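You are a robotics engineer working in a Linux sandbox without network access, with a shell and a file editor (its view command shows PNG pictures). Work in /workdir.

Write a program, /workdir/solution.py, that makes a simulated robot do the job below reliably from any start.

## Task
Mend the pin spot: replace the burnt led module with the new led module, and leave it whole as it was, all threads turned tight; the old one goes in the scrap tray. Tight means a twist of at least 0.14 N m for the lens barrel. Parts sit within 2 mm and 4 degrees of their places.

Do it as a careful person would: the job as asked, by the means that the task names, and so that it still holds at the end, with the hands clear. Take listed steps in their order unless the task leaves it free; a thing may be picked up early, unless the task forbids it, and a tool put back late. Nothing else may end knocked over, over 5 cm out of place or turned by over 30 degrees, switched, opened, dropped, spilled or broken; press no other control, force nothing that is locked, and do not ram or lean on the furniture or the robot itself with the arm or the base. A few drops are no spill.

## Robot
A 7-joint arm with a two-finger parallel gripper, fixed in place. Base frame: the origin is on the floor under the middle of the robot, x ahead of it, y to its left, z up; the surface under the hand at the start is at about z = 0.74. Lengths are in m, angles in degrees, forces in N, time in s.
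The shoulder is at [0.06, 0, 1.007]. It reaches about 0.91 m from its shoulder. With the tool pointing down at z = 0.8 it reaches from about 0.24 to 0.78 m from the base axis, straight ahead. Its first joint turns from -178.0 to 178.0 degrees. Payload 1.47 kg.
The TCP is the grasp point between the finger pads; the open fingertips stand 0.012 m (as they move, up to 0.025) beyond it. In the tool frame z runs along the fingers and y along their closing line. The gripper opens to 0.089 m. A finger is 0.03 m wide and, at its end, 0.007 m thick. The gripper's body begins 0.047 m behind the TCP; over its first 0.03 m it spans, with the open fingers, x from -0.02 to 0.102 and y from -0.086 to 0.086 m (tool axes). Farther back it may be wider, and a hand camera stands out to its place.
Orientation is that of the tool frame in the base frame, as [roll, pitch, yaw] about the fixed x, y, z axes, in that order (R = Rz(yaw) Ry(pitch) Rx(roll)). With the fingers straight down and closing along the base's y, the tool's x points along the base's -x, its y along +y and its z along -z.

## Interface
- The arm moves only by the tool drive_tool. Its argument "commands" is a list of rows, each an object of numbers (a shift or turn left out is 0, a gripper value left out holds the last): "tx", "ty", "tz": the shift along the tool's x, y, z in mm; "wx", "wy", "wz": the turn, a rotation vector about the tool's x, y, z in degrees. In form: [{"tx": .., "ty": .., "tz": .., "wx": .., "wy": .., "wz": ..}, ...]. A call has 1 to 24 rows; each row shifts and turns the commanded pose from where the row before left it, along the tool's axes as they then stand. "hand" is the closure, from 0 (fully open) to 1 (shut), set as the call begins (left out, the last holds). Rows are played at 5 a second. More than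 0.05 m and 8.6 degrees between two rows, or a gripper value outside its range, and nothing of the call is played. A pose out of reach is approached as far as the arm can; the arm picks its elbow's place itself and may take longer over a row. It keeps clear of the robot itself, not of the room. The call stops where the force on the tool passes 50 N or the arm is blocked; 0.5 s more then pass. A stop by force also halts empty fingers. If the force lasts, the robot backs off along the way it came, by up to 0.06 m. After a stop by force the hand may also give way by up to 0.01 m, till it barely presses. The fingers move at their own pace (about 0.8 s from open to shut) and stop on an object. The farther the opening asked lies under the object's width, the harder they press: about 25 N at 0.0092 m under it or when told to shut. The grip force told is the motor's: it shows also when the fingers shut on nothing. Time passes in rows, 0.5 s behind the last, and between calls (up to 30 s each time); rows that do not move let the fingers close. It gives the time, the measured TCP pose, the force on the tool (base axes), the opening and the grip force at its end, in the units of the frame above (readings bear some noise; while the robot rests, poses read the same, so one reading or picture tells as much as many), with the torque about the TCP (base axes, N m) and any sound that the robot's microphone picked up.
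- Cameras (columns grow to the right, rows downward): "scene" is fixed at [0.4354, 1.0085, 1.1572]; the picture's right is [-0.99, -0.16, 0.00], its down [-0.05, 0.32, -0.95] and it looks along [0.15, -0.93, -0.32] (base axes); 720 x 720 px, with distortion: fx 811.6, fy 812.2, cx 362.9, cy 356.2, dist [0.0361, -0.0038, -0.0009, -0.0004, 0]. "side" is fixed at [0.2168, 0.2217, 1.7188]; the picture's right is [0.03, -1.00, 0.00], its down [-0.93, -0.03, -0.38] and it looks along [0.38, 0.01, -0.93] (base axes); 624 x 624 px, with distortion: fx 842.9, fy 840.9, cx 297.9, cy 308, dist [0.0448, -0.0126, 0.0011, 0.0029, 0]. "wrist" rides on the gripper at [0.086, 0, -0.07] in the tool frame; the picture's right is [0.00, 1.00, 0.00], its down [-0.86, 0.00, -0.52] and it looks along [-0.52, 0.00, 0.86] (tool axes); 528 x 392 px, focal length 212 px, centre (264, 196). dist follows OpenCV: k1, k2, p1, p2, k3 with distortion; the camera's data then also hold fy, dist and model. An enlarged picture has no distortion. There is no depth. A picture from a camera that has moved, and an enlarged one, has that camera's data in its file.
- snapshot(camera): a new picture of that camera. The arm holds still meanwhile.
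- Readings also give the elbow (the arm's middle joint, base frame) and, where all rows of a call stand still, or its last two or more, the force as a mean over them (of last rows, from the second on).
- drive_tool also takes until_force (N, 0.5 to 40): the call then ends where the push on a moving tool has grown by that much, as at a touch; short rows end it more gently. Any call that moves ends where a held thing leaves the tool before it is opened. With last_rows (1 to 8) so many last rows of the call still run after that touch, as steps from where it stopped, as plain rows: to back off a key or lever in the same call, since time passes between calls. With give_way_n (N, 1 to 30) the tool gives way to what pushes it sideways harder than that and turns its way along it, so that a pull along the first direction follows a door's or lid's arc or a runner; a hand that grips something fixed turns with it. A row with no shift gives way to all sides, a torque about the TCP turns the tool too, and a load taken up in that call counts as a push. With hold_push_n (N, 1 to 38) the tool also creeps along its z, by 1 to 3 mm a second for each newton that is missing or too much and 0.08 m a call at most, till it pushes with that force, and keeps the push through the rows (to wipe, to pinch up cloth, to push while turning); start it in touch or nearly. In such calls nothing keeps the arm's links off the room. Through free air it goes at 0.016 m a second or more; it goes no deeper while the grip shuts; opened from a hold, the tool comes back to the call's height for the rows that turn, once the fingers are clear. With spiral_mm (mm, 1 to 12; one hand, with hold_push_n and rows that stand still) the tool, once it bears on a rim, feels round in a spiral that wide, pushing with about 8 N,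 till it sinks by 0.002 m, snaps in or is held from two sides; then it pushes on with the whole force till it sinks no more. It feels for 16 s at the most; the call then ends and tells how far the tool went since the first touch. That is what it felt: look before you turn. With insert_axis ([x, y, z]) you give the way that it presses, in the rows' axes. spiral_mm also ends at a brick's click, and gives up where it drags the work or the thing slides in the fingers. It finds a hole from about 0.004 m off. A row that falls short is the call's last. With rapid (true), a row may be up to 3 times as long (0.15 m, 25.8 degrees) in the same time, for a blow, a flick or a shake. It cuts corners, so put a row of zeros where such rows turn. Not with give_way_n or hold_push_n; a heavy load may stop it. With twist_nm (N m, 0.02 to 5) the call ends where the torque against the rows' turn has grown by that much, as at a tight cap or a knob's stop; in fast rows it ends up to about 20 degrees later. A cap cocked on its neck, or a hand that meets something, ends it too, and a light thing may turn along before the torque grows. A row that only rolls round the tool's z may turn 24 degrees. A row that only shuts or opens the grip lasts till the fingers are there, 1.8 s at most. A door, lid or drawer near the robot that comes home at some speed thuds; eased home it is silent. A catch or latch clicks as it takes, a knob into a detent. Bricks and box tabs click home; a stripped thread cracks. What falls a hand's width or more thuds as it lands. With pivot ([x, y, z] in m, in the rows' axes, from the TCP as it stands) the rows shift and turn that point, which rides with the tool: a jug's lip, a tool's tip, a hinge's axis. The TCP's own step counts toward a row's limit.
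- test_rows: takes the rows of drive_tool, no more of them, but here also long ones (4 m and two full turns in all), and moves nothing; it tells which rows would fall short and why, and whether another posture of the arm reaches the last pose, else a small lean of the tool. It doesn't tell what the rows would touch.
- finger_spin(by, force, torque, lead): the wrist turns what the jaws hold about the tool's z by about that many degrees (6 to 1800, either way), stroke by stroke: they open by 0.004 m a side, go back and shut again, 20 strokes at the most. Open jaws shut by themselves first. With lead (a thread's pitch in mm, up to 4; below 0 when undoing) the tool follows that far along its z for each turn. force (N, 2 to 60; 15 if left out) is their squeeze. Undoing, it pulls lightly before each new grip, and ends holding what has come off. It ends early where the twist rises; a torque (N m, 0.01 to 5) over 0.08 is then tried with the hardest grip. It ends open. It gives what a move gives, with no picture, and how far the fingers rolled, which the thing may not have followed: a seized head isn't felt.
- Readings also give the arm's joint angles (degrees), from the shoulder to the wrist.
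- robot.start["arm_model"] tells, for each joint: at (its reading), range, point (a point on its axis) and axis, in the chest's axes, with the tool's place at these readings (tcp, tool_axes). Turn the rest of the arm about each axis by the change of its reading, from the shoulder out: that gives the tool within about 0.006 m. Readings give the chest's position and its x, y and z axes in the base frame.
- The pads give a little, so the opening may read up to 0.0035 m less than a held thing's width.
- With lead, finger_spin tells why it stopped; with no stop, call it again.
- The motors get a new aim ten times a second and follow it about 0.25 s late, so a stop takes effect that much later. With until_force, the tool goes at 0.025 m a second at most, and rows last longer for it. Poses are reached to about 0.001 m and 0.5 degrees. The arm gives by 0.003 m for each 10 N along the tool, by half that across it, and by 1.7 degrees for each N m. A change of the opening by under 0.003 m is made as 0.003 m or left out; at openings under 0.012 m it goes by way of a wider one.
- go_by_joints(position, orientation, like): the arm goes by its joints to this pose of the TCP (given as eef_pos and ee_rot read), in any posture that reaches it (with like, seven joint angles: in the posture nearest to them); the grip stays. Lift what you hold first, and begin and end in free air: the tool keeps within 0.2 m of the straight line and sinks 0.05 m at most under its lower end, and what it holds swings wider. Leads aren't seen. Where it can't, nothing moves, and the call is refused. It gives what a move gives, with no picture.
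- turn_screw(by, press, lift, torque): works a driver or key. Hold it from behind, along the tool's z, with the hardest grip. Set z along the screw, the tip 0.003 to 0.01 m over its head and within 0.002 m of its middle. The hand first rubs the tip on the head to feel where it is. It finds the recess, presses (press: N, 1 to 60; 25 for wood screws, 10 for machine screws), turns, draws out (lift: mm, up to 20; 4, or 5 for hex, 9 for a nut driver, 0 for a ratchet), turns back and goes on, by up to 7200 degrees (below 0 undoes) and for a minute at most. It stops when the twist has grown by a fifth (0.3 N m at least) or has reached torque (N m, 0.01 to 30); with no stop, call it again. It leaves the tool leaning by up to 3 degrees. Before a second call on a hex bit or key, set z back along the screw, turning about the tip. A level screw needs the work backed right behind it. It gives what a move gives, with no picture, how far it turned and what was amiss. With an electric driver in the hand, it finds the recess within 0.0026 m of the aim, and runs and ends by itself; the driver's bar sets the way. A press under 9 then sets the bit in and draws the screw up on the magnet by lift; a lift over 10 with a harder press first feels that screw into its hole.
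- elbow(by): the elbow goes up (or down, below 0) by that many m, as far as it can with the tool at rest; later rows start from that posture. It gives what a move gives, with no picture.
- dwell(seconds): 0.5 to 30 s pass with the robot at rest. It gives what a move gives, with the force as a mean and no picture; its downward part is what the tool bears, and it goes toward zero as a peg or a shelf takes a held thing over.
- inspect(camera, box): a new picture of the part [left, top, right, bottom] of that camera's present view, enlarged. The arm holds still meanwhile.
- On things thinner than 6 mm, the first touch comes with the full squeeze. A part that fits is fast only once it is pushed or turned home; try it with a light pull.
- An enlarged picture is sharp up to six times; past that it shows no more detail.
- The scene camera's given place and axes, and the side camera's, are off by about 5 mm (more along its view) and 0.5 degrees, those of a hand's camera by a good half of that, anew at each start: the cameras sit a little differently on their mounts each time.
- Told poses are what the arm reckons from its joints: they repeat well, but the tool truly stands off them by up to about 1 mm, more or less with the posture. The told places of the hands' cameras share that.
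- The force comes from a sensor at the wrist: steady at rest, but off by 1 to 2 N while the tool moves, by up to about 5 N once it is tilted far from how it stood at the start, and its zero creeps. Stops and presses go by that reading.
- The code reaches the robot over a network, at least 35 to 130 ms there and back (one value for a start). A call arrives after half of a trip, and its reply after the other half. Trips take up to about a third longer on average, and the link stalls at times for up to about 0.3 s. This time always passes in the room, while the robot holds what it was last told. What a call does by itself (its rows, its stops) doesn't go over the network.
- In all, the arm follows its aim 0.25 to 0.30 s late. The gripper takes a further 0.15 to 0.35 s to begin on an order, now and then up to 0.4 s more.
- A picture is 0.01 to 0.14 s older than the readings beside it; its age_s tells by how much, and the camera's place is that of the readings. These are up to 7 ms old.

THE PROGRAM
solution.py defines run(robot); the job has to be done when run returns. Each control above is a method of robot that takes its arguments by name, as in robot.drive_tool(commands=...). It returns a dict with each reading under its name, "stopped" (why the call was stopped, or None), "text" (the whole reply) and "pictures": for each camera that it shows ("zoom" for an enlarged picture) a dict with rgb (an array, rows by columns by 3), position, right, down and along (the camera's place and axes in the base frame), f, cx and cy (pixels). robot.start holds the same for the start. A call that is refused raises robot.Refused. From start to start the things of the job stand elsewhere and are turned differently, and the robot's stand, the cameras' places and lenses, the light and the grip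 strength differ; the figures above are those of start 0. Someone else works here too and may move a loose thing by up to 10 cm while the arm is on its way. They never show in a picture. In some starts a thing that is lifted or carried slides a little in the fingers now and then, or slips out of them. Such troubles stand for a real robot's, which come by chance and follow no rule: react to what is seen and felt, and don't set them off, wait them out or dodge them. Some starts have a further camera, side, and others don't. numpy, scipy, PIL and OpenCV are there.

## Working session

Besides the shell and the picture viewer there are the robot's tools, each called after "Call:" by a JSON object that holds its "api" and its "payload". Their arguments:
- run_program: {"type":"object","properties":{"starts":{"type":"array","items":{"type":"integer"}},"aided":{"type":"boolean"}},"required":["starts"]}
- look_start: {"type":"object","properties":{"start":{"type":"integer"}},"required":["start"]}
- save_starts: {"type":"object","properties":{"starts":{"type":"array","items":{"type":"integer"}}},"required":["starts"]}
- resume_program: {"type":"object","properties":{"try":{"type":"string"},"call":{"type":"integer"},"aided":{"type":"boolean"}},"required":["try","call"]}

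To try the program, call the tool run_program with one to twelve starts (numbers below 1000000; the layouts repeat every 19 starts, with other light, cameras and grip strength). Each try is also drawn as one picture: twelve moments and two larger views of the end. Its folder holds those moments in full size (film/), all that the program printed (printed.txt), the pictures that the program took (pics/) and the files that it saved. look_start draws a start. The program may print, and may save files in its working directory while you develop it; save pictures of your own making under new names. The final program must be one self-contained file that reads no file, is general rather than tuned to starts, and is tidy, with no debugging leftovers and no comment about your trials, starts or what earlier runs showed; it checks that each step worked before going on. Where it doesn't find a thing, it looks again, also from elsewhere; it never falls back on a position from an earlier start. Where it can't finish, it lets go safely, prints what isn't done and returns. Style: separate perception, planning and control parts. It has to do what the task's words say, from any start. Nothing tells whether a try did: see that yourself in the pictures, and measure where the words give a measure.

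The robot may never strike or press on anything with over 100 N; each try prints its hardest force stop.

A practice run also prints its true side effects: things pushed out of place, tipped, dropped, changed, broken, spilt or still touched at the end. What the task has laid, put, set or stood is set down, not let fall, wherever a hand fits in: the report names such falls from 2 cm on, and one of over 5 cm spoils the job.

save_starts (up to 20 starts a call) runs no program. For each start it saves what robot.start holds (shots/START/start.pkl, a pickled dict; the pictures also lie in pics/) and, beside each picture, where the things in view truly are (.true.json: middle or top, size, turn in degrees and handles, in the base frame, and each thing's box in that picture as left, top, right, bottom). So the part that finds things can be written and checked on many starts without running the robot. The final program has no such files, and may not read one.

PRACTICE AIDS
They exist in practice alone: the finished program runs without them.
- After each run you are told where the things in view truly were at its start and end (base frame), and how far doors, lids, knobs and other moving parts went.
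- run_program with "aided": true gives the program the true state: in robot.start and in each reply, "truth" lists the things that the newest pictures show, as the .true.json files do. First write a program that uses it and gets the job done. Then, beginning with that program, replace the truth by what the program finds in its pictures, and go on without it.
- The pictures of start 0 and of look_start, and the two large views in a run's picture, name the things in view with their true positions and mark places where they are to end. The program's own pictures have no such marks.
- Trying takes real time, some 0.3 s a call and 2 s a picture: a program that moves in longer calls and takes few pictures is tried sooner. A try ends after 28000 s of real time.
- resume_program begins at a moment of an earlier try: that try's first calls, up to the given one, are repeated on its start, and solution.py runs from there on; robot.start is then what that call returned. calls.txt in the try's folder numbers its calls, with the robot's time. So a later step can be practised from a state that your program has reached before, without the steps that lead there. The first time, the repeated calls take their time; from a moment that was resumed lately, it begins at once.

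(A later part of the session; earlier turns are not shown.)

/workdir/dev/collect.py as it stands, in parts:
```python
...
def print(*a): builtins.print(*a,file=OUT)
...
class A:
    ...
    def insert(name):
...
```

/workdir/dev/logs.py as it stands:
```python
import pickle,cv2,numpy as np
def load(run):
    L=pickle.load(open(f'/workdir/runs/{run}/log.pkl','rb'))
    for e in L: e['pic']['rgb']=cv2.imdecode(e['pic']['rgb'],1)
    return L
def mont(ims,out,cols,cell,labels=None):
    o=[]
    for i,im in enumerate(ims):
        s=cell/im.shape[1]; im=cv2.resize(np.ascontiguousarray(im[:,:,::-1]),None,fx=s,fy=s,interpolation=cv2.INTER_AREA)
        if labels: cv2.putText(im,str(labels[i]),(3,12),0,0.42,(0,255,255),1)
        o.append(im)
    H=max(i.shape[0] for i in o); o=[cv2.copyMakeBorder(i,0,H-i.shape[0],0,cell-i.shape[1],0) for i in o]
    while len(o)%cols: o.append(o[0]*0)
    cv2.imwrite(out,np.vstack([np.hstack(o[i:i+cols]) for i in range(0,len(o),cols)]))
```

```bash
cd /workdir; cat > /tmp/a.py <<'E'
import sys; sys.path.insert(0,'dev')
from logs import *
L=load('009_start6')
print([(i,e['tag']) for i,e in enumerate(L)])
mont([e['pic']['rgb'] for e in L][:48],'v/a.png',8,250,[f"{i} {e['tag']}" for i,e in enumerate(L)])
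E
python /tmp/a.py; cat shots/0/pics/000_scene.true.json | head -c 2500
```

```text
[(0, 'survey'), (1, 'survey'), (2, 'cal'), (3, 'cal'), (4, 'cal'), (5, 'cal'), (6, 'spot'), (7, 'held lens barrel'), (8, 'held lens barrel'), (9, 'put lens barrel'), (10, 'over mounted lens'), (11, 'look mounted lens'), (12, 'held mounted lens'), (13, 'held mounted lens'), (14, 'put mounted lens'), (15, 'over reflector cup'), (16, 'look reflector cup'), (17, 'held reflector cup'), (18, 'held reflector cup'), (19, 'put reflector cup'), (20, 'tray'), (21, 'over burnt led module'), (22, 'look burnt led module'), (23, 'held burnt led module'), (24, 'held burnt led module'), (25, 'put burnt led module'), (26, 'over new led module'), (27, 'look new led module'), (28, 'held new led module'), (29, 'held new led module'), (30, 'seated new led module'), (31, 'over reflector cup'), (32, 'look reflector cup'), (33, 'held reflector cup'), (34, 'held reflector cup'), (35, 'seated reflector cup'), (36, 'over mounted lens'), (37, 'look mounted lens'), (38, 'held mounted lens'), (39, 'held mounted lens'), (40, 'seated mounted lens'), (41, 'over lens barrel'), (42, 'look lens barrel'), (43, 'held lens barrel'), (44, 'held lens barrel'), (45, 'end')]
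{"time_s": 0.0, "things": [{"name": "new led module", "centre": [0.529, 0.096, 0.747], "size": [0.036, 0.036, 0.014], "yaw": -49.0, "tilt": 0, "foot_top_z": [0.74, 0.754], "box": [391, 424, 421, 446]}, {"name": "reflector cup", "centre": [0.59, 0.3, 0.817], "size": [0.044, 0.044, 0.026], "yaw": -90.0, "tilt": 0, "foot_top_z": [0.804, 0.83]}, {"name": "mounted lens", "centre": [0.59, 0.3, 0.834], "size": [0.044, 0.044, 0.02], "yaw": -90.0, "tilt": 0, "foot_top_z": [0.824, 0.844], "box": [303, 422, 339, 431]}, {"name": "lens barrel", "centre": [0.59, 0.3, 0.819], "size": [0.054, 0.054, 0.056], "yaw": -90.0, "tilt": 0, "foot_top_z": [0.791, 0.846], "box": [292, 412, 349, 488]}, {"name": "burnt led module", "centre": [0.59, 0.3, 0.801], "size": [0.036, 0.036, 0.014], "yaw": -90.0, "tilt": 0, "foot_top_z": [0.794, 0.808]}, {"name": "scrap", "top": [0.658, 0.006, 0.744], "size": [0.114, 0.084], "yaw": -106.0}, {"name": "scrap tray", "centre": [0.658, 0.006, 0.752], "size": [0.12, 0.09, 0.025], "yaw": -106.0, "tilt": 0, "foot_top_z": [0.74, 0.765], "box": [268, 372, 365, 420]}]}
```

View /workdir/v/a.png

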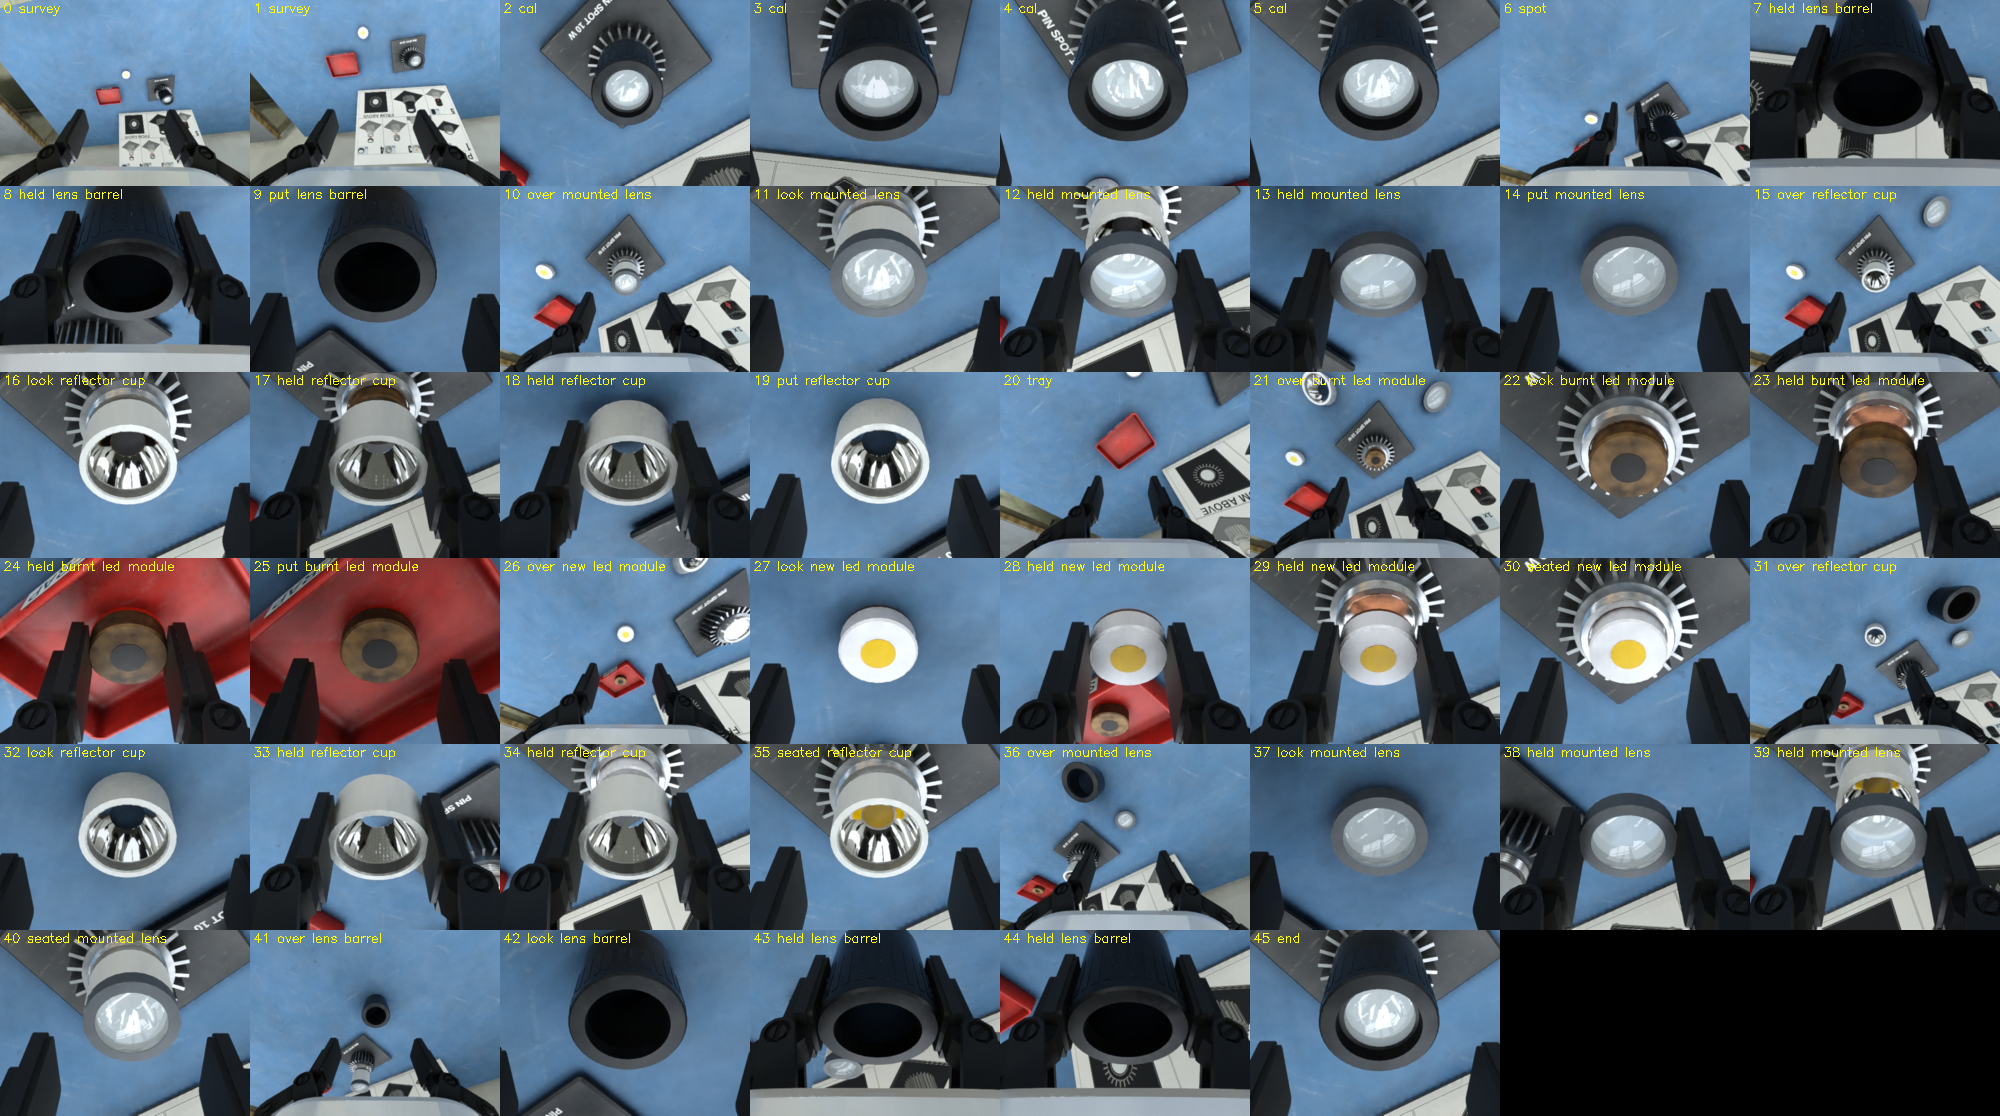

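```bash
cd /workdir; cat > /tmp/a.py <<'E'
import sys; sys.path.insert(0,'dev')
from logs import *
import glob,os
for r in sorted(glob.glob('runs/009*')+glob.glob('runs/010*')):
    L=load(os.path.basename(r)); print(r)
    out=[]; last={}
    for e in L:
        if e['tag'].startswith('held'):
            n=e['tag'][5:]
            for t in e['truth']:
                if t['name']==n:
                    rel=e['R'].T@(np.array(t['centre'])-e['p'])*1000
                    out.append(f"{n.split()[-1][:3]}({rel[0]:.0f},{rel[2]:.0f},t{t['tilt']})")
        for t in e['truth']:
            if t['name'] in('scrap tray','pin spot body','pin spot leaflet','new led module') and 'centre' in t:
                if t['name'] in last and np.linalg.norm(np.array(t['centre'])-last[t['name']])>0.003 and not (t['name']=='new led module' and t['centre'][2]>0.75): out.append(f"MOVED {t['name']} {last[t['name']]}->{t['centre']} at {e['tag']}")
                last[t['name']]=np.array(t['centre'])
    print('  ',' '.join(out))
E
python /tmp/a.py
```

```text
runs/009_start1
   bar(-0,12,t0) bar(-0,13,t0) len(1,20,t0) len(0,20,t0) cup(-0,16,t1) cup(0,17,t0) mod(0,23,t0) mod(0,23,t0) mod(0,23,t0) mod(1,23,t0) cup(-1,15,t1) cup(-0,16,t1) len(0,21,t0) len(0,21,t0) bar(1,12,t0) bar(0,12,t0)
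runs/009_start12
   bar(0,12,t0)
runs/009_start6
   bar(0,13,t1) bar(1,12,t2) len(1,21,t0) len(1,22,t0) cup(-0,16,t0) cup(-0,17,t0) mod(1,23,t0) mod(0,24,t0) mod(0,24,t0) mod(0,24,t1) cup(-1,15,t0) cup(-1,16,t0) len(-1,21,t1) len(-2,20,t0) bar(-0,12,t0) bar(-1,13,t1)
runs/009_start9
   bar(0,12,t0) bar(-0,13,t0) len(0,21,t0) len(0,21,t0) cup(0,16,t0) cup(1,17,t1) mod(0,23,t0) mod(1,23,t0) mod(-0,23,t0) mod(0,23,t1) cup(1,16,t0) cup(1,16,t0) len(0,21,t0) len(-1,21,t0) bar(-1,12,t0) bar(-2,12,t0)
runs/010_start13
   bar(1,12,t0) bar(1,12,t0) len(-0,21,t0) len(0,21,t0) cup(-0,16,t0) cup(0,16,t0) mod(-0,23,t0) mod(-0,23,t0) mod(0,24,t0) mod(0,24,t0) cup(1,16,t0) cup(0,16,t0) len(-2,21,t1) len(-0,21,t1) bar(-1,12,t0) bar(-1,12,t0)
runs/010_start16
   bar(-0,12,t0) bar(-0,12,t0) len(0,21,t1) len(1,21,t0) cup(0,16,t1) cup(0,16,t0) mod(1,23,t0) mod(1,23,t0) mod(0,23,t0) mod(-0,23,t0) cup(1,17,t0) cup(-0,17,t0) len(-0,20,t0) len(-0,21,t0) bar(0,12,t0) bar(-0,12,t0)
runs/010_start18
   bar(-4,13,t0) MOVED pin spot body [0.64  0.3   0.769]->[0.641, 0.296, 0.769] at held lens barrel bar(-4,14,t0) len(-0,20,t0) len(0,22,t0) cup(-0,16,t0) cup(0,16,t1) mod(-0,13,t0) MOVED pin spot body [0.641 0.296 0.769]->[0.642, 0.295, 0.792] at held burnt led module mod(-0,13,t1) MOVED pin spot body [0.642 0.295 0.792]->[0.694, 0.032, 0.789] at held burnt led module MOVED scrap tray [0.686 0.032 0.752]->[0.739, -0.041, 0.752] at held burnt led module
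runs/010_start2
   bar(0,12,t0) bar(-0,12,t0) len(0,21,t0) len(-0,20,t1) cup(1,16,t0) cup(-1,16,t0) mod(0,23,t0) mod(1,23,t0) mod(-0,23,t0) mod(0,23,t0) cup(-0,16,t0) cup(-1,15,t1) len(0,20,t1) len(0,20,t0) bar(0,12,t0) bar(0,11,t0)
runs/010_start24
   bar(0,12,t0) bar(1,12,t0) len(1,21,t0) len(1,21,t0) cup(6,4,t1) cup(10,2,t22)
runs/010_start3
   bar(0,11,t0) bar(1,11,t0) len(1,21,t0) len(1,20,t0) cup(0,16,t0) cup(-0,17,t0) mod(0,22,t0) mod(0,23,t0) mod(-0,23,t0) mod(-0,23,t0) cup(-1,15,t0) cup(-0,15,t0) len(-1,19,t0) len(1,20,t0) bar(0,11,t0) bar(-0,11,t0)
runs/010_start4
   bar(1,12,t0) bar(1,12,t0) len(-1,20,t0) len(-0,22,t0) cup(5,-0,t0) MOVED pin spot body [0.69  0.25  0.769]->[0.685, 0.246, 0.787] at held reflector cup cup(5,-3,t0) MOVED pin spot body [0.685 0.246 0.787]->[0.546, 0.251, 0.769] at held reflector cup
runs/010_start7
   bar(2,13,t5) bar(2,13,t5) len(-0,21,t0) len(-0,27,t0) cup(0,17,t0) cup(0,17,t1) mod(0,23,t0) mod(-0,23,t0) mod(-1,23,t0) mod(-0,24,t0) cup(-0,16,t0) cup(-0,15,t0) len(-1,21,t0) len(-0,20,t0) bar(0,13,t0) bar(-0,13,t0)
```

```bash
cd /workdir; sed 's/J \[[^]]*\]//' runs/010_start18/trace.txt | cut -c1-200 | sed -n '38,52p'; echo; sed 's/J \[[^]]*\]//' runs/010_start7/trace.txt | cut -c1-200 | grep -A14 "^pull" | tail -n 15;  sed 's/J \[[^]]*\]//' runs/010_start7/trace.txt | cut -c1-200 | grep -B3 -A3 "held mounted" | head -n 12
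```

```text
back 78.5 [0.6401, 0.2996, 0.8325] [-179.8, -0.1, 67.4] F [-0.4, -0.5, 0.1] T [0.08, -0.06, 0.0] w 0.0663 0.0   
grip 79.7 [0.6421, 0.2986, 0.833] [179.9, -0.2, 67.4] F [3.4, -0.5, -0.1] T [0.06, -0.15, 0.02] w 0.0528 27.7   
undo 81.5 [0.6387, 0.2957, 0.8336] [-179.7, -0.1, -172.8] F [-4.9, -7.3, 3.0] T [0.1, -0.06, -0.04] w 0.0528 27.6   
back 85.1 [0.6399, 0.2996, 0.8335] [179.9, 0.0, 67.4] F [-0.2, -0.5, 0.6] T [0.07, -0.02, 0.02] w 0.066 0.0   
grip 86.5 [0.642, 0.2981, 0.8341] [179.7, -0.1, 67.4] F [3.3, -0.6, -0.1] T [0.09, -0.1, 0.01] w 0.0528 27.8   
undo 88.4 [0.639, 0.2958, 0.8346] [-179.7, 0.1, -172.6] F [-3.5, -7.3, 2.8] T [0.18, -0.07, -0.03] w 0.0525 27.6   
pull 89.9 [0.639, 0.2957, 0.8347] [-179.7, 0.1, -172.5] F [-0.1, -1.6, 0.3] T [0.04, -0.12, 0.04] w 0.0525 27.7  stopped in row 3: the force on the tool changed by as much as was asked; the commanded 
move 90.7 [0.6391, 0.2959, 0.8348] [-179.6, 0.0, -172.8] F [-3.7, -6.9, -0.4] T [0.17, -0.16, 0.03] w 0.0525 27.7   
back 94.6 [0.64, 0.3003, 0.8363] [-180.0, 0.1, 66.9] F [-0.4, -0.4, 0.5] T [0.05, -0.05, 0.03] w 0.0657 0.1   
grip 95.8 [0.6427, 0.2995, 0.8372] [179.7, -0.1, 66.9] F [4.1, -0.2, 0.4] T [0.01, -0.11, 0.02] w 0.0525 27.8   
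undo 97.8 [0.6381, 0.2963, 0.8382] [-179.4, -0.5, -172.7] F [-9.2, -8.5, 6.5] T [-0.09, 0.16, -0.04] w 0.0525 27.5   
pull 99.0 [0.6381, 0.2963, 0.8383] [-179.4, -0.5, -172.7] F [-6.1, -6.4, 1.4] T [-0.07, 0.13, -0.02] w 0.0525 27.9   
lift 100.4 [0.64, 0.2999, 0.8525] [-179.9, 0.1, -172.8] F [-0.7, -1.3, -1.4] T [0.1, -0.06, 0.01] w 0.0525 27.6   
lift 101.8 [0.6402, 0.3002, 0.8904] [-179.9, 0.1, -172.8] F [-0.3, -0.5, -0.7] T [0.06, -0.04, 0.01] w 0.0525 28.1   
   TRUE held lens barrel reflector cup [0.642, 0.296, 0.817] -51.0 tilt 0 rel [-1.1 -4.3 73.4]

pull 92.9 [0.589, 0.2991, 0.8404] [-180.0, -0.3, -170.9] F [0.0, 0.1, -1.4] T [0.0, -0.02, -0.02] w 0.0524 27.8   
lift 94.3 [0.5896, 0.2993, 0.8531] [-180.0, -0.2, -170.9] F [0.0, -0.3, -1.1] T [0.05, -0.01, -0.01] w 0.0524 27.6   
lift 95.8 [0.5893, 0.2992, 0.8917] [-180.0, -0.2, -170.9] F [0.1, -0.2, -1.2] T [0.04, 0.01, -0.01] w 0.0524 27.8   
   TRUE held lens barrel reflector cup [0.589, 0.3, 0.817] -91.0 tilt 0 rel [-0.1  0.8 74.7]
   TRUE held lens barrel mounted lens [0.588, 0.3, 0.834] -91.0 tilt 0 rel [ 1.   1.  57.7]
   TRUE held lens barrel lens barrel [0.587, 0.298, 0.879] 24.0 tilt 5 rel [ 2.4 -0.8 12.7]
   TRUE held lens barrel burnt led module [0.589, 0.3, 0.801] -90.0 tilt 0 rel [-0.1  0.8 90.7]
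carry 97.9 [0.4905, 0.4392, 0.8912] [-179.9, 0.2, 144.2] F [0.1, -0.3, -1.1] T [0.04, 0.01, -0.01] w 0.0524 28.4   
carry 99.6 [0.4904, 0.44, 0.7922] [179.7, 0.0, 144.4] F [0.3, -0.1, -0.6] T [0.02, 0.04, 0.0] w 0.0524 27.9   
   TRUE held lens barrel lens barrel [0.489, 0.441, 0.779] -21.0 tilt 5 rel [ 1.7 -0.1 13.2]
down 101.8 [0.4904, 0.4399, 0.7824] [179.8, 0.0, 144.4] F [-0.1, -0.4, -0.2] T [0.06, 0.04, -0.01] w 0.0524 27.8  stopped in row 8: the force on the tool changed by as much as was asked; the commanded
grip 103.1 [0.4905, 0.4399, 0.7824] [179.8, 0.0, 144.4] F [0.1, -0.3, -0.5] T [0.05, 0.02, -0.01] w 0.0656 0.0   
move 104.3 [0.4895, 0.4401, 0.8406] [180.0, -0.1, 144.4] F [0.1, -0.4, -0.2] T [0.05, 0.02, -0.01] w 0.0656 0.0   
   TRUE put lens barrel lens barrel [0.491, 0.44, 0.768] -21.0 tilt 0 rel [-1.4  0.8 72.6]
move 106.0 [0.4899, 0.4405, 0.8901] [180.0, -0.1, 144.4] F [0.2, -0.3, -0.7] T [0.04, 0.03, -0.02] w 0.0736 0.1   
grip 111.7 [0.5877, 0.2999, 0.8542] [-179.9, -0.1, 144.9] F [0.0, -0.4, -0.4] T [0.07, 0.0, -0.01] w 0.0432 27.6   
lift 113.1 [0.5878, 0.3, 0.8667] [180.0, -0.1, 144.9] F [-0.2, -0.2, -0.7] T [0.04, -0.03, -0.01] w 0.0432 28.5   
lift 114.0 [0.5876, 0.2998, 0.8726] [180.0, -0.1, 144.9] F [0.0, 0.0, -0.7] T [0.0, 0.0, -0.01] w 0.0432 27.6   
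   TRUE held mounted lens mounted lens [0.588, 0.3, 0.852] -91.0 tilt 0 rel [-0.2  0.4 20.6]
carry 116.0 [0.4498, 0.3004, 0.8721] [-179.9, 0.0, 144.3] F [0.1, -0.3, -0.7] T [0.04, 0.02, -0.02] w 0.0432 27.8   
carry 117.7 [0.4503, 0.3005, 0.7827] [-180.0, 0.0, 144.3] F [0.1, 0.1, -0.4] T [0.0, 0.01, -0.01] w 0.0432 28.0   
   TRUE held mounted lens mounted lens [0.45, 0.3, 0.756] -92.0 tilt 0 rel [-0.  -0.6 26.7]
down 119.6 [0.4501, 0.2999, 0.7758] [-180.0, 0.0, 144.3] F [-0.1, -0.1, 0.1] T [0.01, -0.03, -0.01] w 0.0432 27.9  stopped in row 6: the force on the tool changed by as much as was asked; the commande
grip 120.8 [0.4501, 0.2999, 0.7757] [-180.0, 0.0, 144.3] F [-0.2, -0.4, -0.3] T [0.06, -0.03, -0.02] w 0.056 0.0   
move 121.8 [0.4504, 0.2997, 0.8015] [-180.0, 0.0, 144.8] F [-0.1, 0.0, -0.7] T [0.02, -0.02, -0.01] w 0.056 0.2   
--
grip 215.2 [0.4505, 0.2999, 0.7703] [-179.9, -0.1, 144.3] F [-0.3, -0.4, 0.4] T [0.07, -0.05, -0.02] w 0.0432 27.4   
```

```bash
cd /workdir; sed 's/J \[[^]]*\]//' runs/010_start18/trace.txt | cut -c1-200 | sed -n '1,26p'
```

```text
start 0.0 [0.396, -0.0921, 1.0856] [180.0, 0.1, -179.9] F [0.0, 0.0, 0.0] T [0.0, 0.0, 0.0] w 0.0888 0.1   
joints 6.2 [0.4504, 0.0999, 1.1205] [-179.8, 0.0, 169.9] F [0.0, 0.1, 0.1] T [-0.02, 0.0, 0.0] w 0.0888 0.1   
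   TRUE survey scrap tray [0.686, 0.032, 0.752] -108.0 tilt 0 rel [-243.9  -24.2  368.6]
move 8.9 [0.6192, 0.1207, 1.1009] [179.8, -0.2, 170.3] F [0.1, -0.2, 0.2] T [0.02, 0.01, 0.01] w 0.0888 0.0   
   TRUE survey pin spot body [0.64, 0.3, 0.769] -90.0 tilt 0 rel [  8.5 179.1 332.6]
   TRUE survey pin spot leaflet [0.883, 0.299, 0.873] -86.0 tilt 0 rel [-230.8  219.4  227.9]
move 11.9 [0.64, 0.3003, 0.9599] [179.7, 0.0, 142.5] F [-0.1, -0.3, 0.3] T [0.04, -0.01, 0.01] w 0.0888 0.0   
move 14.0 [0.64, 0.3, 0.8918] [-179.9, -0.1, -172.6] F [0.0, -0.4, 0.2] T [0.05, 0.0, 0.01] w 0.0888 0.1   
move 18.1 [0.6402, 0.3005, 0.8925] [-179.8, -0.1, 67.2] F [-0.1, -0.3, 0.3] T [0.03, -0.01, 0.01] w 0.0888 0.2   
move 21.0 [0.6398, 0.3006, 0.8915] [-179.9, 0.1, 142.4] F [0.2, -0.3, 0.4] T [0.03, 0.04, 0.01] w 0.0888 0.1   
[array([0.64, 0.44]), array([0.5, 0.3]), array([0.54, 0.44])]
move 22.7 [0.6388, 0.4142, 0.8904] [180.0, 0.2, 142.2] F [0.0, -0.6, 0.3] T [0.08, 0.0, 0.0] w 0.0195 0.1   ['out of reach, approached as far as the arm can: row 5 (row 5: the arm is stretched; short 
move 24.3 [0.6397, 0.4217, 0.7718] [-179.9, 0.1, 142.2] F [0.5, -0.4, -0.4] T [0.04, 0.07, 0.0] w 0.0195 0.0   
touch 27.1 [0.6396, 0.4246, 0.7657] [-179.9, 0.1, 142.2] F [-0.2, -0.7, 0.5] T [0.04, 0.02, 0.01] w 0.0195 0.0  stopped in row 11: the force on the tool changed by as much as was asked; the commanded 
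move 28.3 [0.6391, 0.4314, 0.8309] [179.7, 0.0, 142.4] F [-0.3, 0.2, 0.0] T [-0.03, -0.04, 0.0] w 0.0888 0.1   ['out of reach, approached as far as the arm can: row 3 (row 3: the arm is stretched; sho
move 31.0 [0.6393, 0.2937, 0.8498] [179.8, -0.3, 67.2] F [0.3, -0.6, 0.2] T [0.08, 0.05, 0.01] w 0.068 0.1   
move 32.0 [0.6403, 0.2954, 0.8048] [180.0, -0.3, 67.3] F [-0.3, -1.0, 4.7] T [0.1, 0.23, 0.03] w 0.0683 1.6   
grip 33.4 [0.6387, 0.2972, 0.8086] [-180.0, -0.4, 67.4] F [-6.6, -2.0, 10.7] T [0.02, 0.13, -0.13] w 0.0541 27.8   
undo 35.4 [0.639, 0.2974, 0.8086] [179.8, 0.1, -173.5] F [1.4, 0.8, -1.8] T [0.12, 0.05, -0.72] w 0.0541 27.9   
back 38.4 [0.6393, 0.2977, 0.8103] [-179.9, 0.3, 67.3] F [0.1, -0.6, 0.5] T [0.08, 0.02, 0.01] w 0.0657 0.1   
grip 39.5 [0.6379, 0.2989, 0.8109] [-179.7, 0.3, 67.4] F [-4.3, -0.3, 2.6] T [0.01, 0.2, 0.05] w 0.0535 27.4   
undo 41.5 [0.6371, 0.2959, 0.8123] [-179.9, -0.3, -172.6] F [-2.4, -2.0, 0.2] T [-0.08, 0.11, -0.01] w 0.0535 27.8   
back 44.5 [0.6403, 0.2976, 0.8172] [-180.0, -0.2, 67.3] F [-0.2, -0.4, 0.2] T [0.05, -0.03, 0.02] w 0.0657 0.0   
grip 45.9 [0.6391, 0.2982, 0.818] [-179.9, -0.2, 67.5] F [-2.8, -1.3, 2.7] T [0.05, 0.13, 0.02] w 0.0535 27.0   
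undo 47.9 [0.6377, 0.2959, 0.8183] [-179.7, -0.6, -172.8] F [-5.2, -5.0, -1.8] T [-0.06, 0.05, -0.03] w 0.0535 28.4   
back 51.5 [0.6397, 0.2992, 0.822] [-180.0, -0.2, 67.4] F [0.0, -0.3, 0.6] T [0.03, -0.01, 0.01] w 0.0657 0.0   
```

```bash
cd /workdir; cat > /tmp/a.py <<'E'
import sys; sys.path.insert(0,'dev')
from logs import *
L=load('009_start6')
ids=[5,9,8,14,13,19,18,25,27,29,22,40]
ims=[]
for i in ids:
    im=L[i]['pic']['rgb']; im=(255*(im/255.)**0.6).astype(np.uint8); ims.append(im)
mont(ims,'v/a.png',4,500,[L[i]['tag'] for i in ids])
print({k:v for k,v in L[5]['pic'].items() if k!='rgb'}); print({k:v for k,v in L[0]['pic'].items() if k!='rgb'})
E
python /tmp/a.py
```

```text
{'position': array([0.5743, 0.3075, 0.9621]), 'right': array([0.6672, 0.7449, 0.0033]), 'down': array([ 0.6368, -0.5726,  0.5163]), 'along': array([ 0.3865, -0.3424, -0.8563]), 'f': 684.3, 'cx': 267.2, 'cy': 149.3, 'age_s': 0.048}
{'position': array([0.3639, 0.115 , 1.1908]), 'right': array([0.1739, 0.9848, 0.0021]), 'down': array([ 0.8445, -0.1503,  0.514 ]), 'along': array([ 0.5066, -0.0876, -0.8578]), 'f': 212.5, 'cx': 264.0, 'cy': 196.0, 'age_s': 0.027}
```

View /workdir/v/a.png

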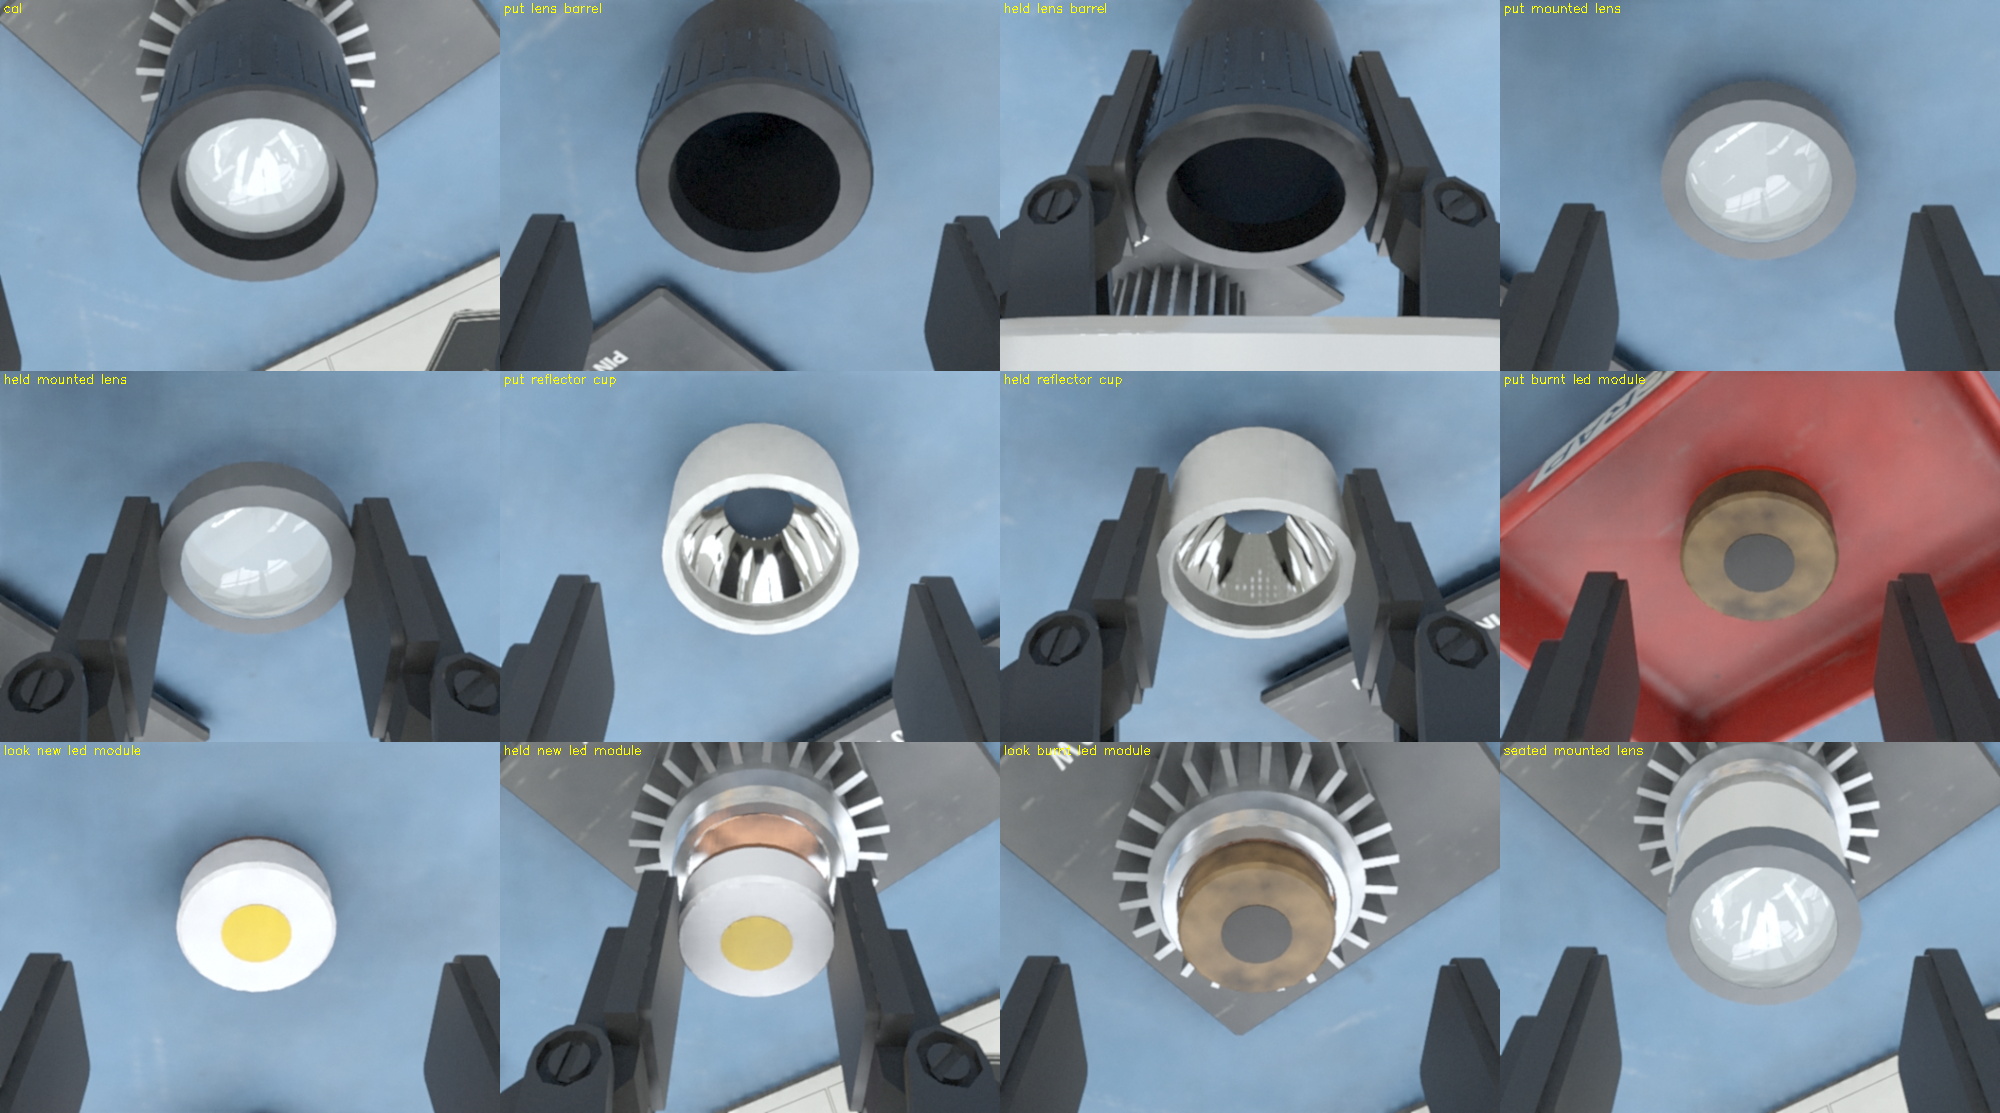

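```bash
cd /workdir; cat > dev/fit0.py <<'E'
import cv2, numpy as np
from scipy.optimize import least_squares
from scipy.spatial.transform import Rotation
UP=np.array([0.,0.,1.])
def unit(v):
    v=np.asarray(v,float); return v/np.linalg.norm(v,axis=-1,keepdims=True)
class View:
    def __init__(s,picture,mount):
        s.picture=picture; s.rgb=np.asarray(picture['rgb']); s.f=picture['f']; s.centre=np.array([picture['cx'],picture['cy']])
        s.told=np.array([picture[k] for k in('right','down','along')],float).T
        s.remount(mount)
        tone=cv2.GaussianBlur(np.sqrt(s.rgb.astype(np.float32)+4),(0,0),1.0)
        s.gx=cv2.Sobel(tone,cv2.CV_32F,1,0)/8; s.gy=cv2.Sobel(tone,cv2.CV_32F,0,1)/8
        size=np.sqrt((s.gx**2+s.gy**2).sum(2)); s.grain=max(0.03,float(np.percentile(size,40)))
        field=np.dstack([(s.gx**2-s.gy**2).sum(2),2*(s.gx*s.gy).sum(2)])/(size**2+(3*s.grain)**2)[...,None]
        s.field=field
    def remount(s,mount):
        s.position=np.asarray(s.picture['position'])+s.told@mount[:3]
        s.axes=s.told@Rotation.from_rotvec(mount[3:6]).as_matrix()
    def project(s,p):
        q=(p-s.position)@s.axes
        return s.centre+s.f*q[...,:2]/np.maximum(q[...,2:],1e-3)
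    def at_height(s,uv,z):
        d=np.concatenate([(uv-s.centre)/s.f,np.ones(np.shape(uv)[:-1]+(1,))],-1)@s.axes.T
        return s.position+d*((z-s.position[2])/d[...,2:])
    def inside(s,uv,m=3):
        h,w=s.rgb.shape[:2]; return (uv[...,0]>m)&(uv[...,0]<w-1-m)&(uv[...,1]>m)&(uv[...,1]<h-1-m)
def sample(img,uv):
    uv=uv.astype(np.float32)
    return cv2.remap(img,uv[...,0],uv[...,1],cv2.INTER_LINEAR)
def frame(axis):
    return Rotation.align_vectors([axis],[UP])[0].as_matrix()
class Shape:
    CELL=0.00025
    def __init__(s,profile,rings,walls):
        s.profile=np.array(profile,float)/1000; s.rings=np.array(rings,float)/1000; s.walls=np.array(walls,float).reshape(-1,3)/1000
        s.solid=np.zeros((400,600),np.uint8)
        pts=np.vstack([s.profile,s.profile[::-1]*[-1,1]]) 
        cv2.fillPoly(s.solid,[np.int32(np.round(s.profile/s.CELL+[0,10]))[:,::-1]],1)
        s.solid=cv2.erode(s.solid,np.ones((3,3),np.uint8))
    def seen(s,pts,eye):
        steps=np.geomspace(0.0008,0.07,22)[:,None,None]
        q=pts+steps*unit(eye-pts)
        i=np.clip(np.hypot(q[...,0],q[...,1])/s.CELL+.5,0,399).astype(int); j=np.clip(q[...,2]/s.CELL+10.5,0,599).astype(int)
        return ~s.solid[i,j].any(0)
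    def outline(s,eye,gap=0.002):
        P=[];T=[];I=[]
        for k,(r,h) in enumerate(s.rings):
            a=np.linspace(0,2*np.pi,int(2*np.pi*r/gap),endpoint=False)
            P.append(np.c_[r*np.cos(a),r*np.sin(a),h+0*a]); T.append(np.c_[-np.sin(a),np.cos(a),0*a]); I.append(k+0*a)
        for k,(r,h0,h1) in enumerate(s.walls):
            d=np.hypot(*eye[:2])
            if d>1.3*r:
                h=np.arange(h0+gap/2,h1,gap)
                for sg in(-1,1):
                    a=np.arctan2(eye[1],eye[0])+sg*np.arccos(r/d)
                    P.append(np.c_[r*np.cos(a)+0*h,r*np.sin(a)+0*h,h]); T.append(np.tile(UP,(len(h),1))); I.append(100+k+0*h)
        P=np.vstack(P);T=np.vstack(T);I=np.concatenate(I).astype(int); ok=s.seen(P,eye)
        return P[ok],T[ok],I[ok]
def trace(view,shape,foot,R,gap=0.002):
    P,T,I=shape.outline((view.position-foot)@R,gap)
    uv=view.project(foot+P@R.T); t=unit(view.project(foot+(P+1e-4*T)@R.T)-uv); n=np.c_[-t[:,1],t[:,0]]
    ok=view.inside(uv)
    return P[ok],uv[ok],n[ok],I[ok]
def match(view,uv,n,reach):
    o=np.arange(-reach-1,reach+1.01,0.5)
    q=uv[:,None]+o[None,:,None]*n[:,None]
    gx,gy=sample(view.gx,q),sample(view.gy,q)
    a=np.linalg.norm(gx*n[:,0,None,None]+gy*n[:,1,None,None],axis=2); b=np.linalg.norm(gy*n[:,0,None,None]-gx*n[:,1,None,None],axis=2)
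    c=a[:,1:-1]; peak=(c>=a[:,:-2])&(c>a[:,2:])&(c>2*b[:,1:-1])
    val=peak*c/(c+4*view.grain)*np.exp(-0.5*(o[1:-1]/reach)**2)
    k=val.argmax(1)+1; i=np.arange(len(k)); l,m,r=a[i,k-1],a[i,k],a[i,k+1]
    d=o[k]+0.25*np.clip((r-l)/np.maximum(2*m-l-r,1e-6),-1,1)
    w=peak[i,k-1]*m**2/(m**2+(4*view.grain)**2)
    return uv+d[:,None]*n,w
def shift(view,shape,foot,R,reach):
    P,uv,n,I=trace(view,shape,foot,R,0.003)
    px=view.f/np.linalg.norm(foot-view.position); st=max(1,int(px*0.0006)); k=int(reach*px/st)+1
    F=cv2.GaussianBlur(view.field,(0,0),max(0.6,0.6*st)); pad=k*st+1
    F=cv2.copyMakeBorder(F,pad,pad,pad,pad,cv2.BORDER_CONSTANT)
    acc=np.zeros((2*k+1,2*k+1),np.float32)
    for (u,v),(a,b) in zip(np.int32(uv+.5)+1,n):
        acc+=F[v:v+2*k*st+1:st,u:u+2*k*st+1:st]@np.float32([a*a-b*b,2*a*b])
    j,i=np.unravel_index(acc.argmax(),acc.shape)
    mid=foot+P.mean(0)@R.T
    return foot+view.at_height(view.project(mid)+st*np.array([i-k,j-k]),mid[2])-mid,acc.max()/len(uv)
def refine(views,shape,foot,R,free=(1,1,1,1,1),reaches=(6,4,2.5,2)):
    free=np.array(free,bool)
    def moved(x):
        f=np.zeros(5);f[free]=x
        return foot+f[:3]/1000,R@Rotation.from_rotvec([f[3]/50,f[4]/50,0]).as_matrix()
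    for reach in reaches:
        M=[]
        for v in views:
            P,uv,n,I=trace(v,shape,foot,R); q,w=match(v,uv,n,reach); M.append((v,P,n,q,w,I))
        def res(x):
            f,r=moved(x)
            return np.concatenate([w*((v.project(f+P@r.T)-q)*n).sum(1) for v,P,n,q,w,I in M])
        sol=least_squares(res,np.zeros(free.sum()),loss='cauchy',f_scale=reach/4,max_nfev=8)
        foot,R=moved(sol.x)
    w=np.concatenate([m[4] for m in M])
    return foot,R,float(np.mean(w*(np.abs(sol.fun)<1.0*w+1e-9))),M
def draw(view,shape,foot,R,k=2):
    im=cv2.resize((255*(view.rgb/255.)**.6).astype(np.uint8),None,fx=k,fy=k,interpolation=cv2.INTER_CUBIC)
    P,uv,n,I=trace(view,shape,foot,R)
    for p in uv: cv2.circle(im,tuple(np.int32((p+.5)*k)),1,(0,255,0),-1)
    return im
S={
'lens barrel':Shape([(22.5,0),(27,0),(27,54.5),(26,55.5),(18.5,55.5),(18.5,49),(22.5,49)],[(27,0),(26,55.5),(18.5,55.5)],[(27,0,54)]),
'mounted lens':Shape([(0,0),(18.5,0),(18.5,6),(22,6),(22,16),(16,16),(10,18.5),(0,20)],[(22,6),(22,16),(16,16)],[(22,6,16)]),
'reflector cup':Shape([(18.5,0),(22,0),(22,26),(19,26),(19,20),(8,4),(18.5,4)],[(22,0),(22,26),(19,26)],[(22,0,26)]),
'new led module':Shape([(0,0),(18,0),(18,13.5),(17.5,14),(0,14)],[(18,0),(17.5,14),(8,14)],[(18,0,13)]),
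}
S['burnt led module']=S['new led module']
E
cat > /tmp/a.py <<'E'
import sys,time; sys.path.insert(0,'dev')
from logs import *; from fit0 import *
L=load('009_start6')
ids=[5,9,8,14,13,19,18,25,27,29,22,40]
ims=[]
for i in ids:
    e=L[i]; name=e['tag'].split(' ',1)[1] if ' ' in e['tag'] else 'lens barrel'
    t=[t for t in e['truth'] if t['name']==name][0]
    v=View(e['pic'],np.zeros(6)); foot=np.array(t['centre'][:2]+[t['foot_top_z'][0]]); t0=time.time()
    f,sc=shift(v,S[name],foot,np.eye(3),0.015); t1=time.time()
    f,R,q,M=refine([v],S[name],f,np.eye(3))
    print(e['tag'],np.round((f-foot)@e['R']*1000,1),np.round(np.degrees(R[:,2]@e['R'])[:2],1),round(sc,2),round(q,2),round(v.grain,3),round(t1-t0,2),round(time.time()-t1,2))
    ims.append(draw(v,S[name],f,R)[60:700,150:900])
mont(ims,'v/a.png',4,500,[L[i]['tag'] for i in ids])
E
python /tmp/a.py
```

```text
cal [2.9 0.3 0.5] [0.2 0.3] 0.62 0.48 0.037 0.0 0.02
put lens barrel [1.9 0.1 0.3] [ 0.2 -0.2] 0.7 0.5 0.04 0.0 0.02
held lens barrel [1.2 0.5 0.9] [1.7 0.1] 0.6 0.62 0.048 0.0 0.02
put mounted lens [1.5 0.5 3.3] [0.5 0.1] 0.73 0.47 0.035 0.0 0.02
held mounted lens [ 1.7 -0.2  3.4] [0.7 0.1] 0.62 0.48 0.042 0.0 0.02
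put reflector cup [2.5 0.1 1.6] [0.1 0.4] 0.93 0.87 0.037 0.0 0.01
held reflector cup [3.  0.3 1.4] [-0.2 -0.2] 0.74 0.76 0.048 0.0 0.01
put burnt led module [1.1 0.3 3.9] [-0.9  0.1] 0.76 0.58 0.058 0.0 0.01
look new led module [1.8 0.1 2.7] [-1.  -0.1] 0.89 0.72 0.031 0.0 0.01
held new led module [0.2 0.2 4. ] [-0.1  0.2] 0.55 0.71 0.049 0.0 0.01
look burnt led module [4.6 0.3 0.4] [-3.4 -0.1] 0.65 0.46 0.044 0.0 0.02
seated mounted lens [2.4 0.2 3.7] [0.2 0. ] 0.66 0.54 0.038 0.0 0.02
```

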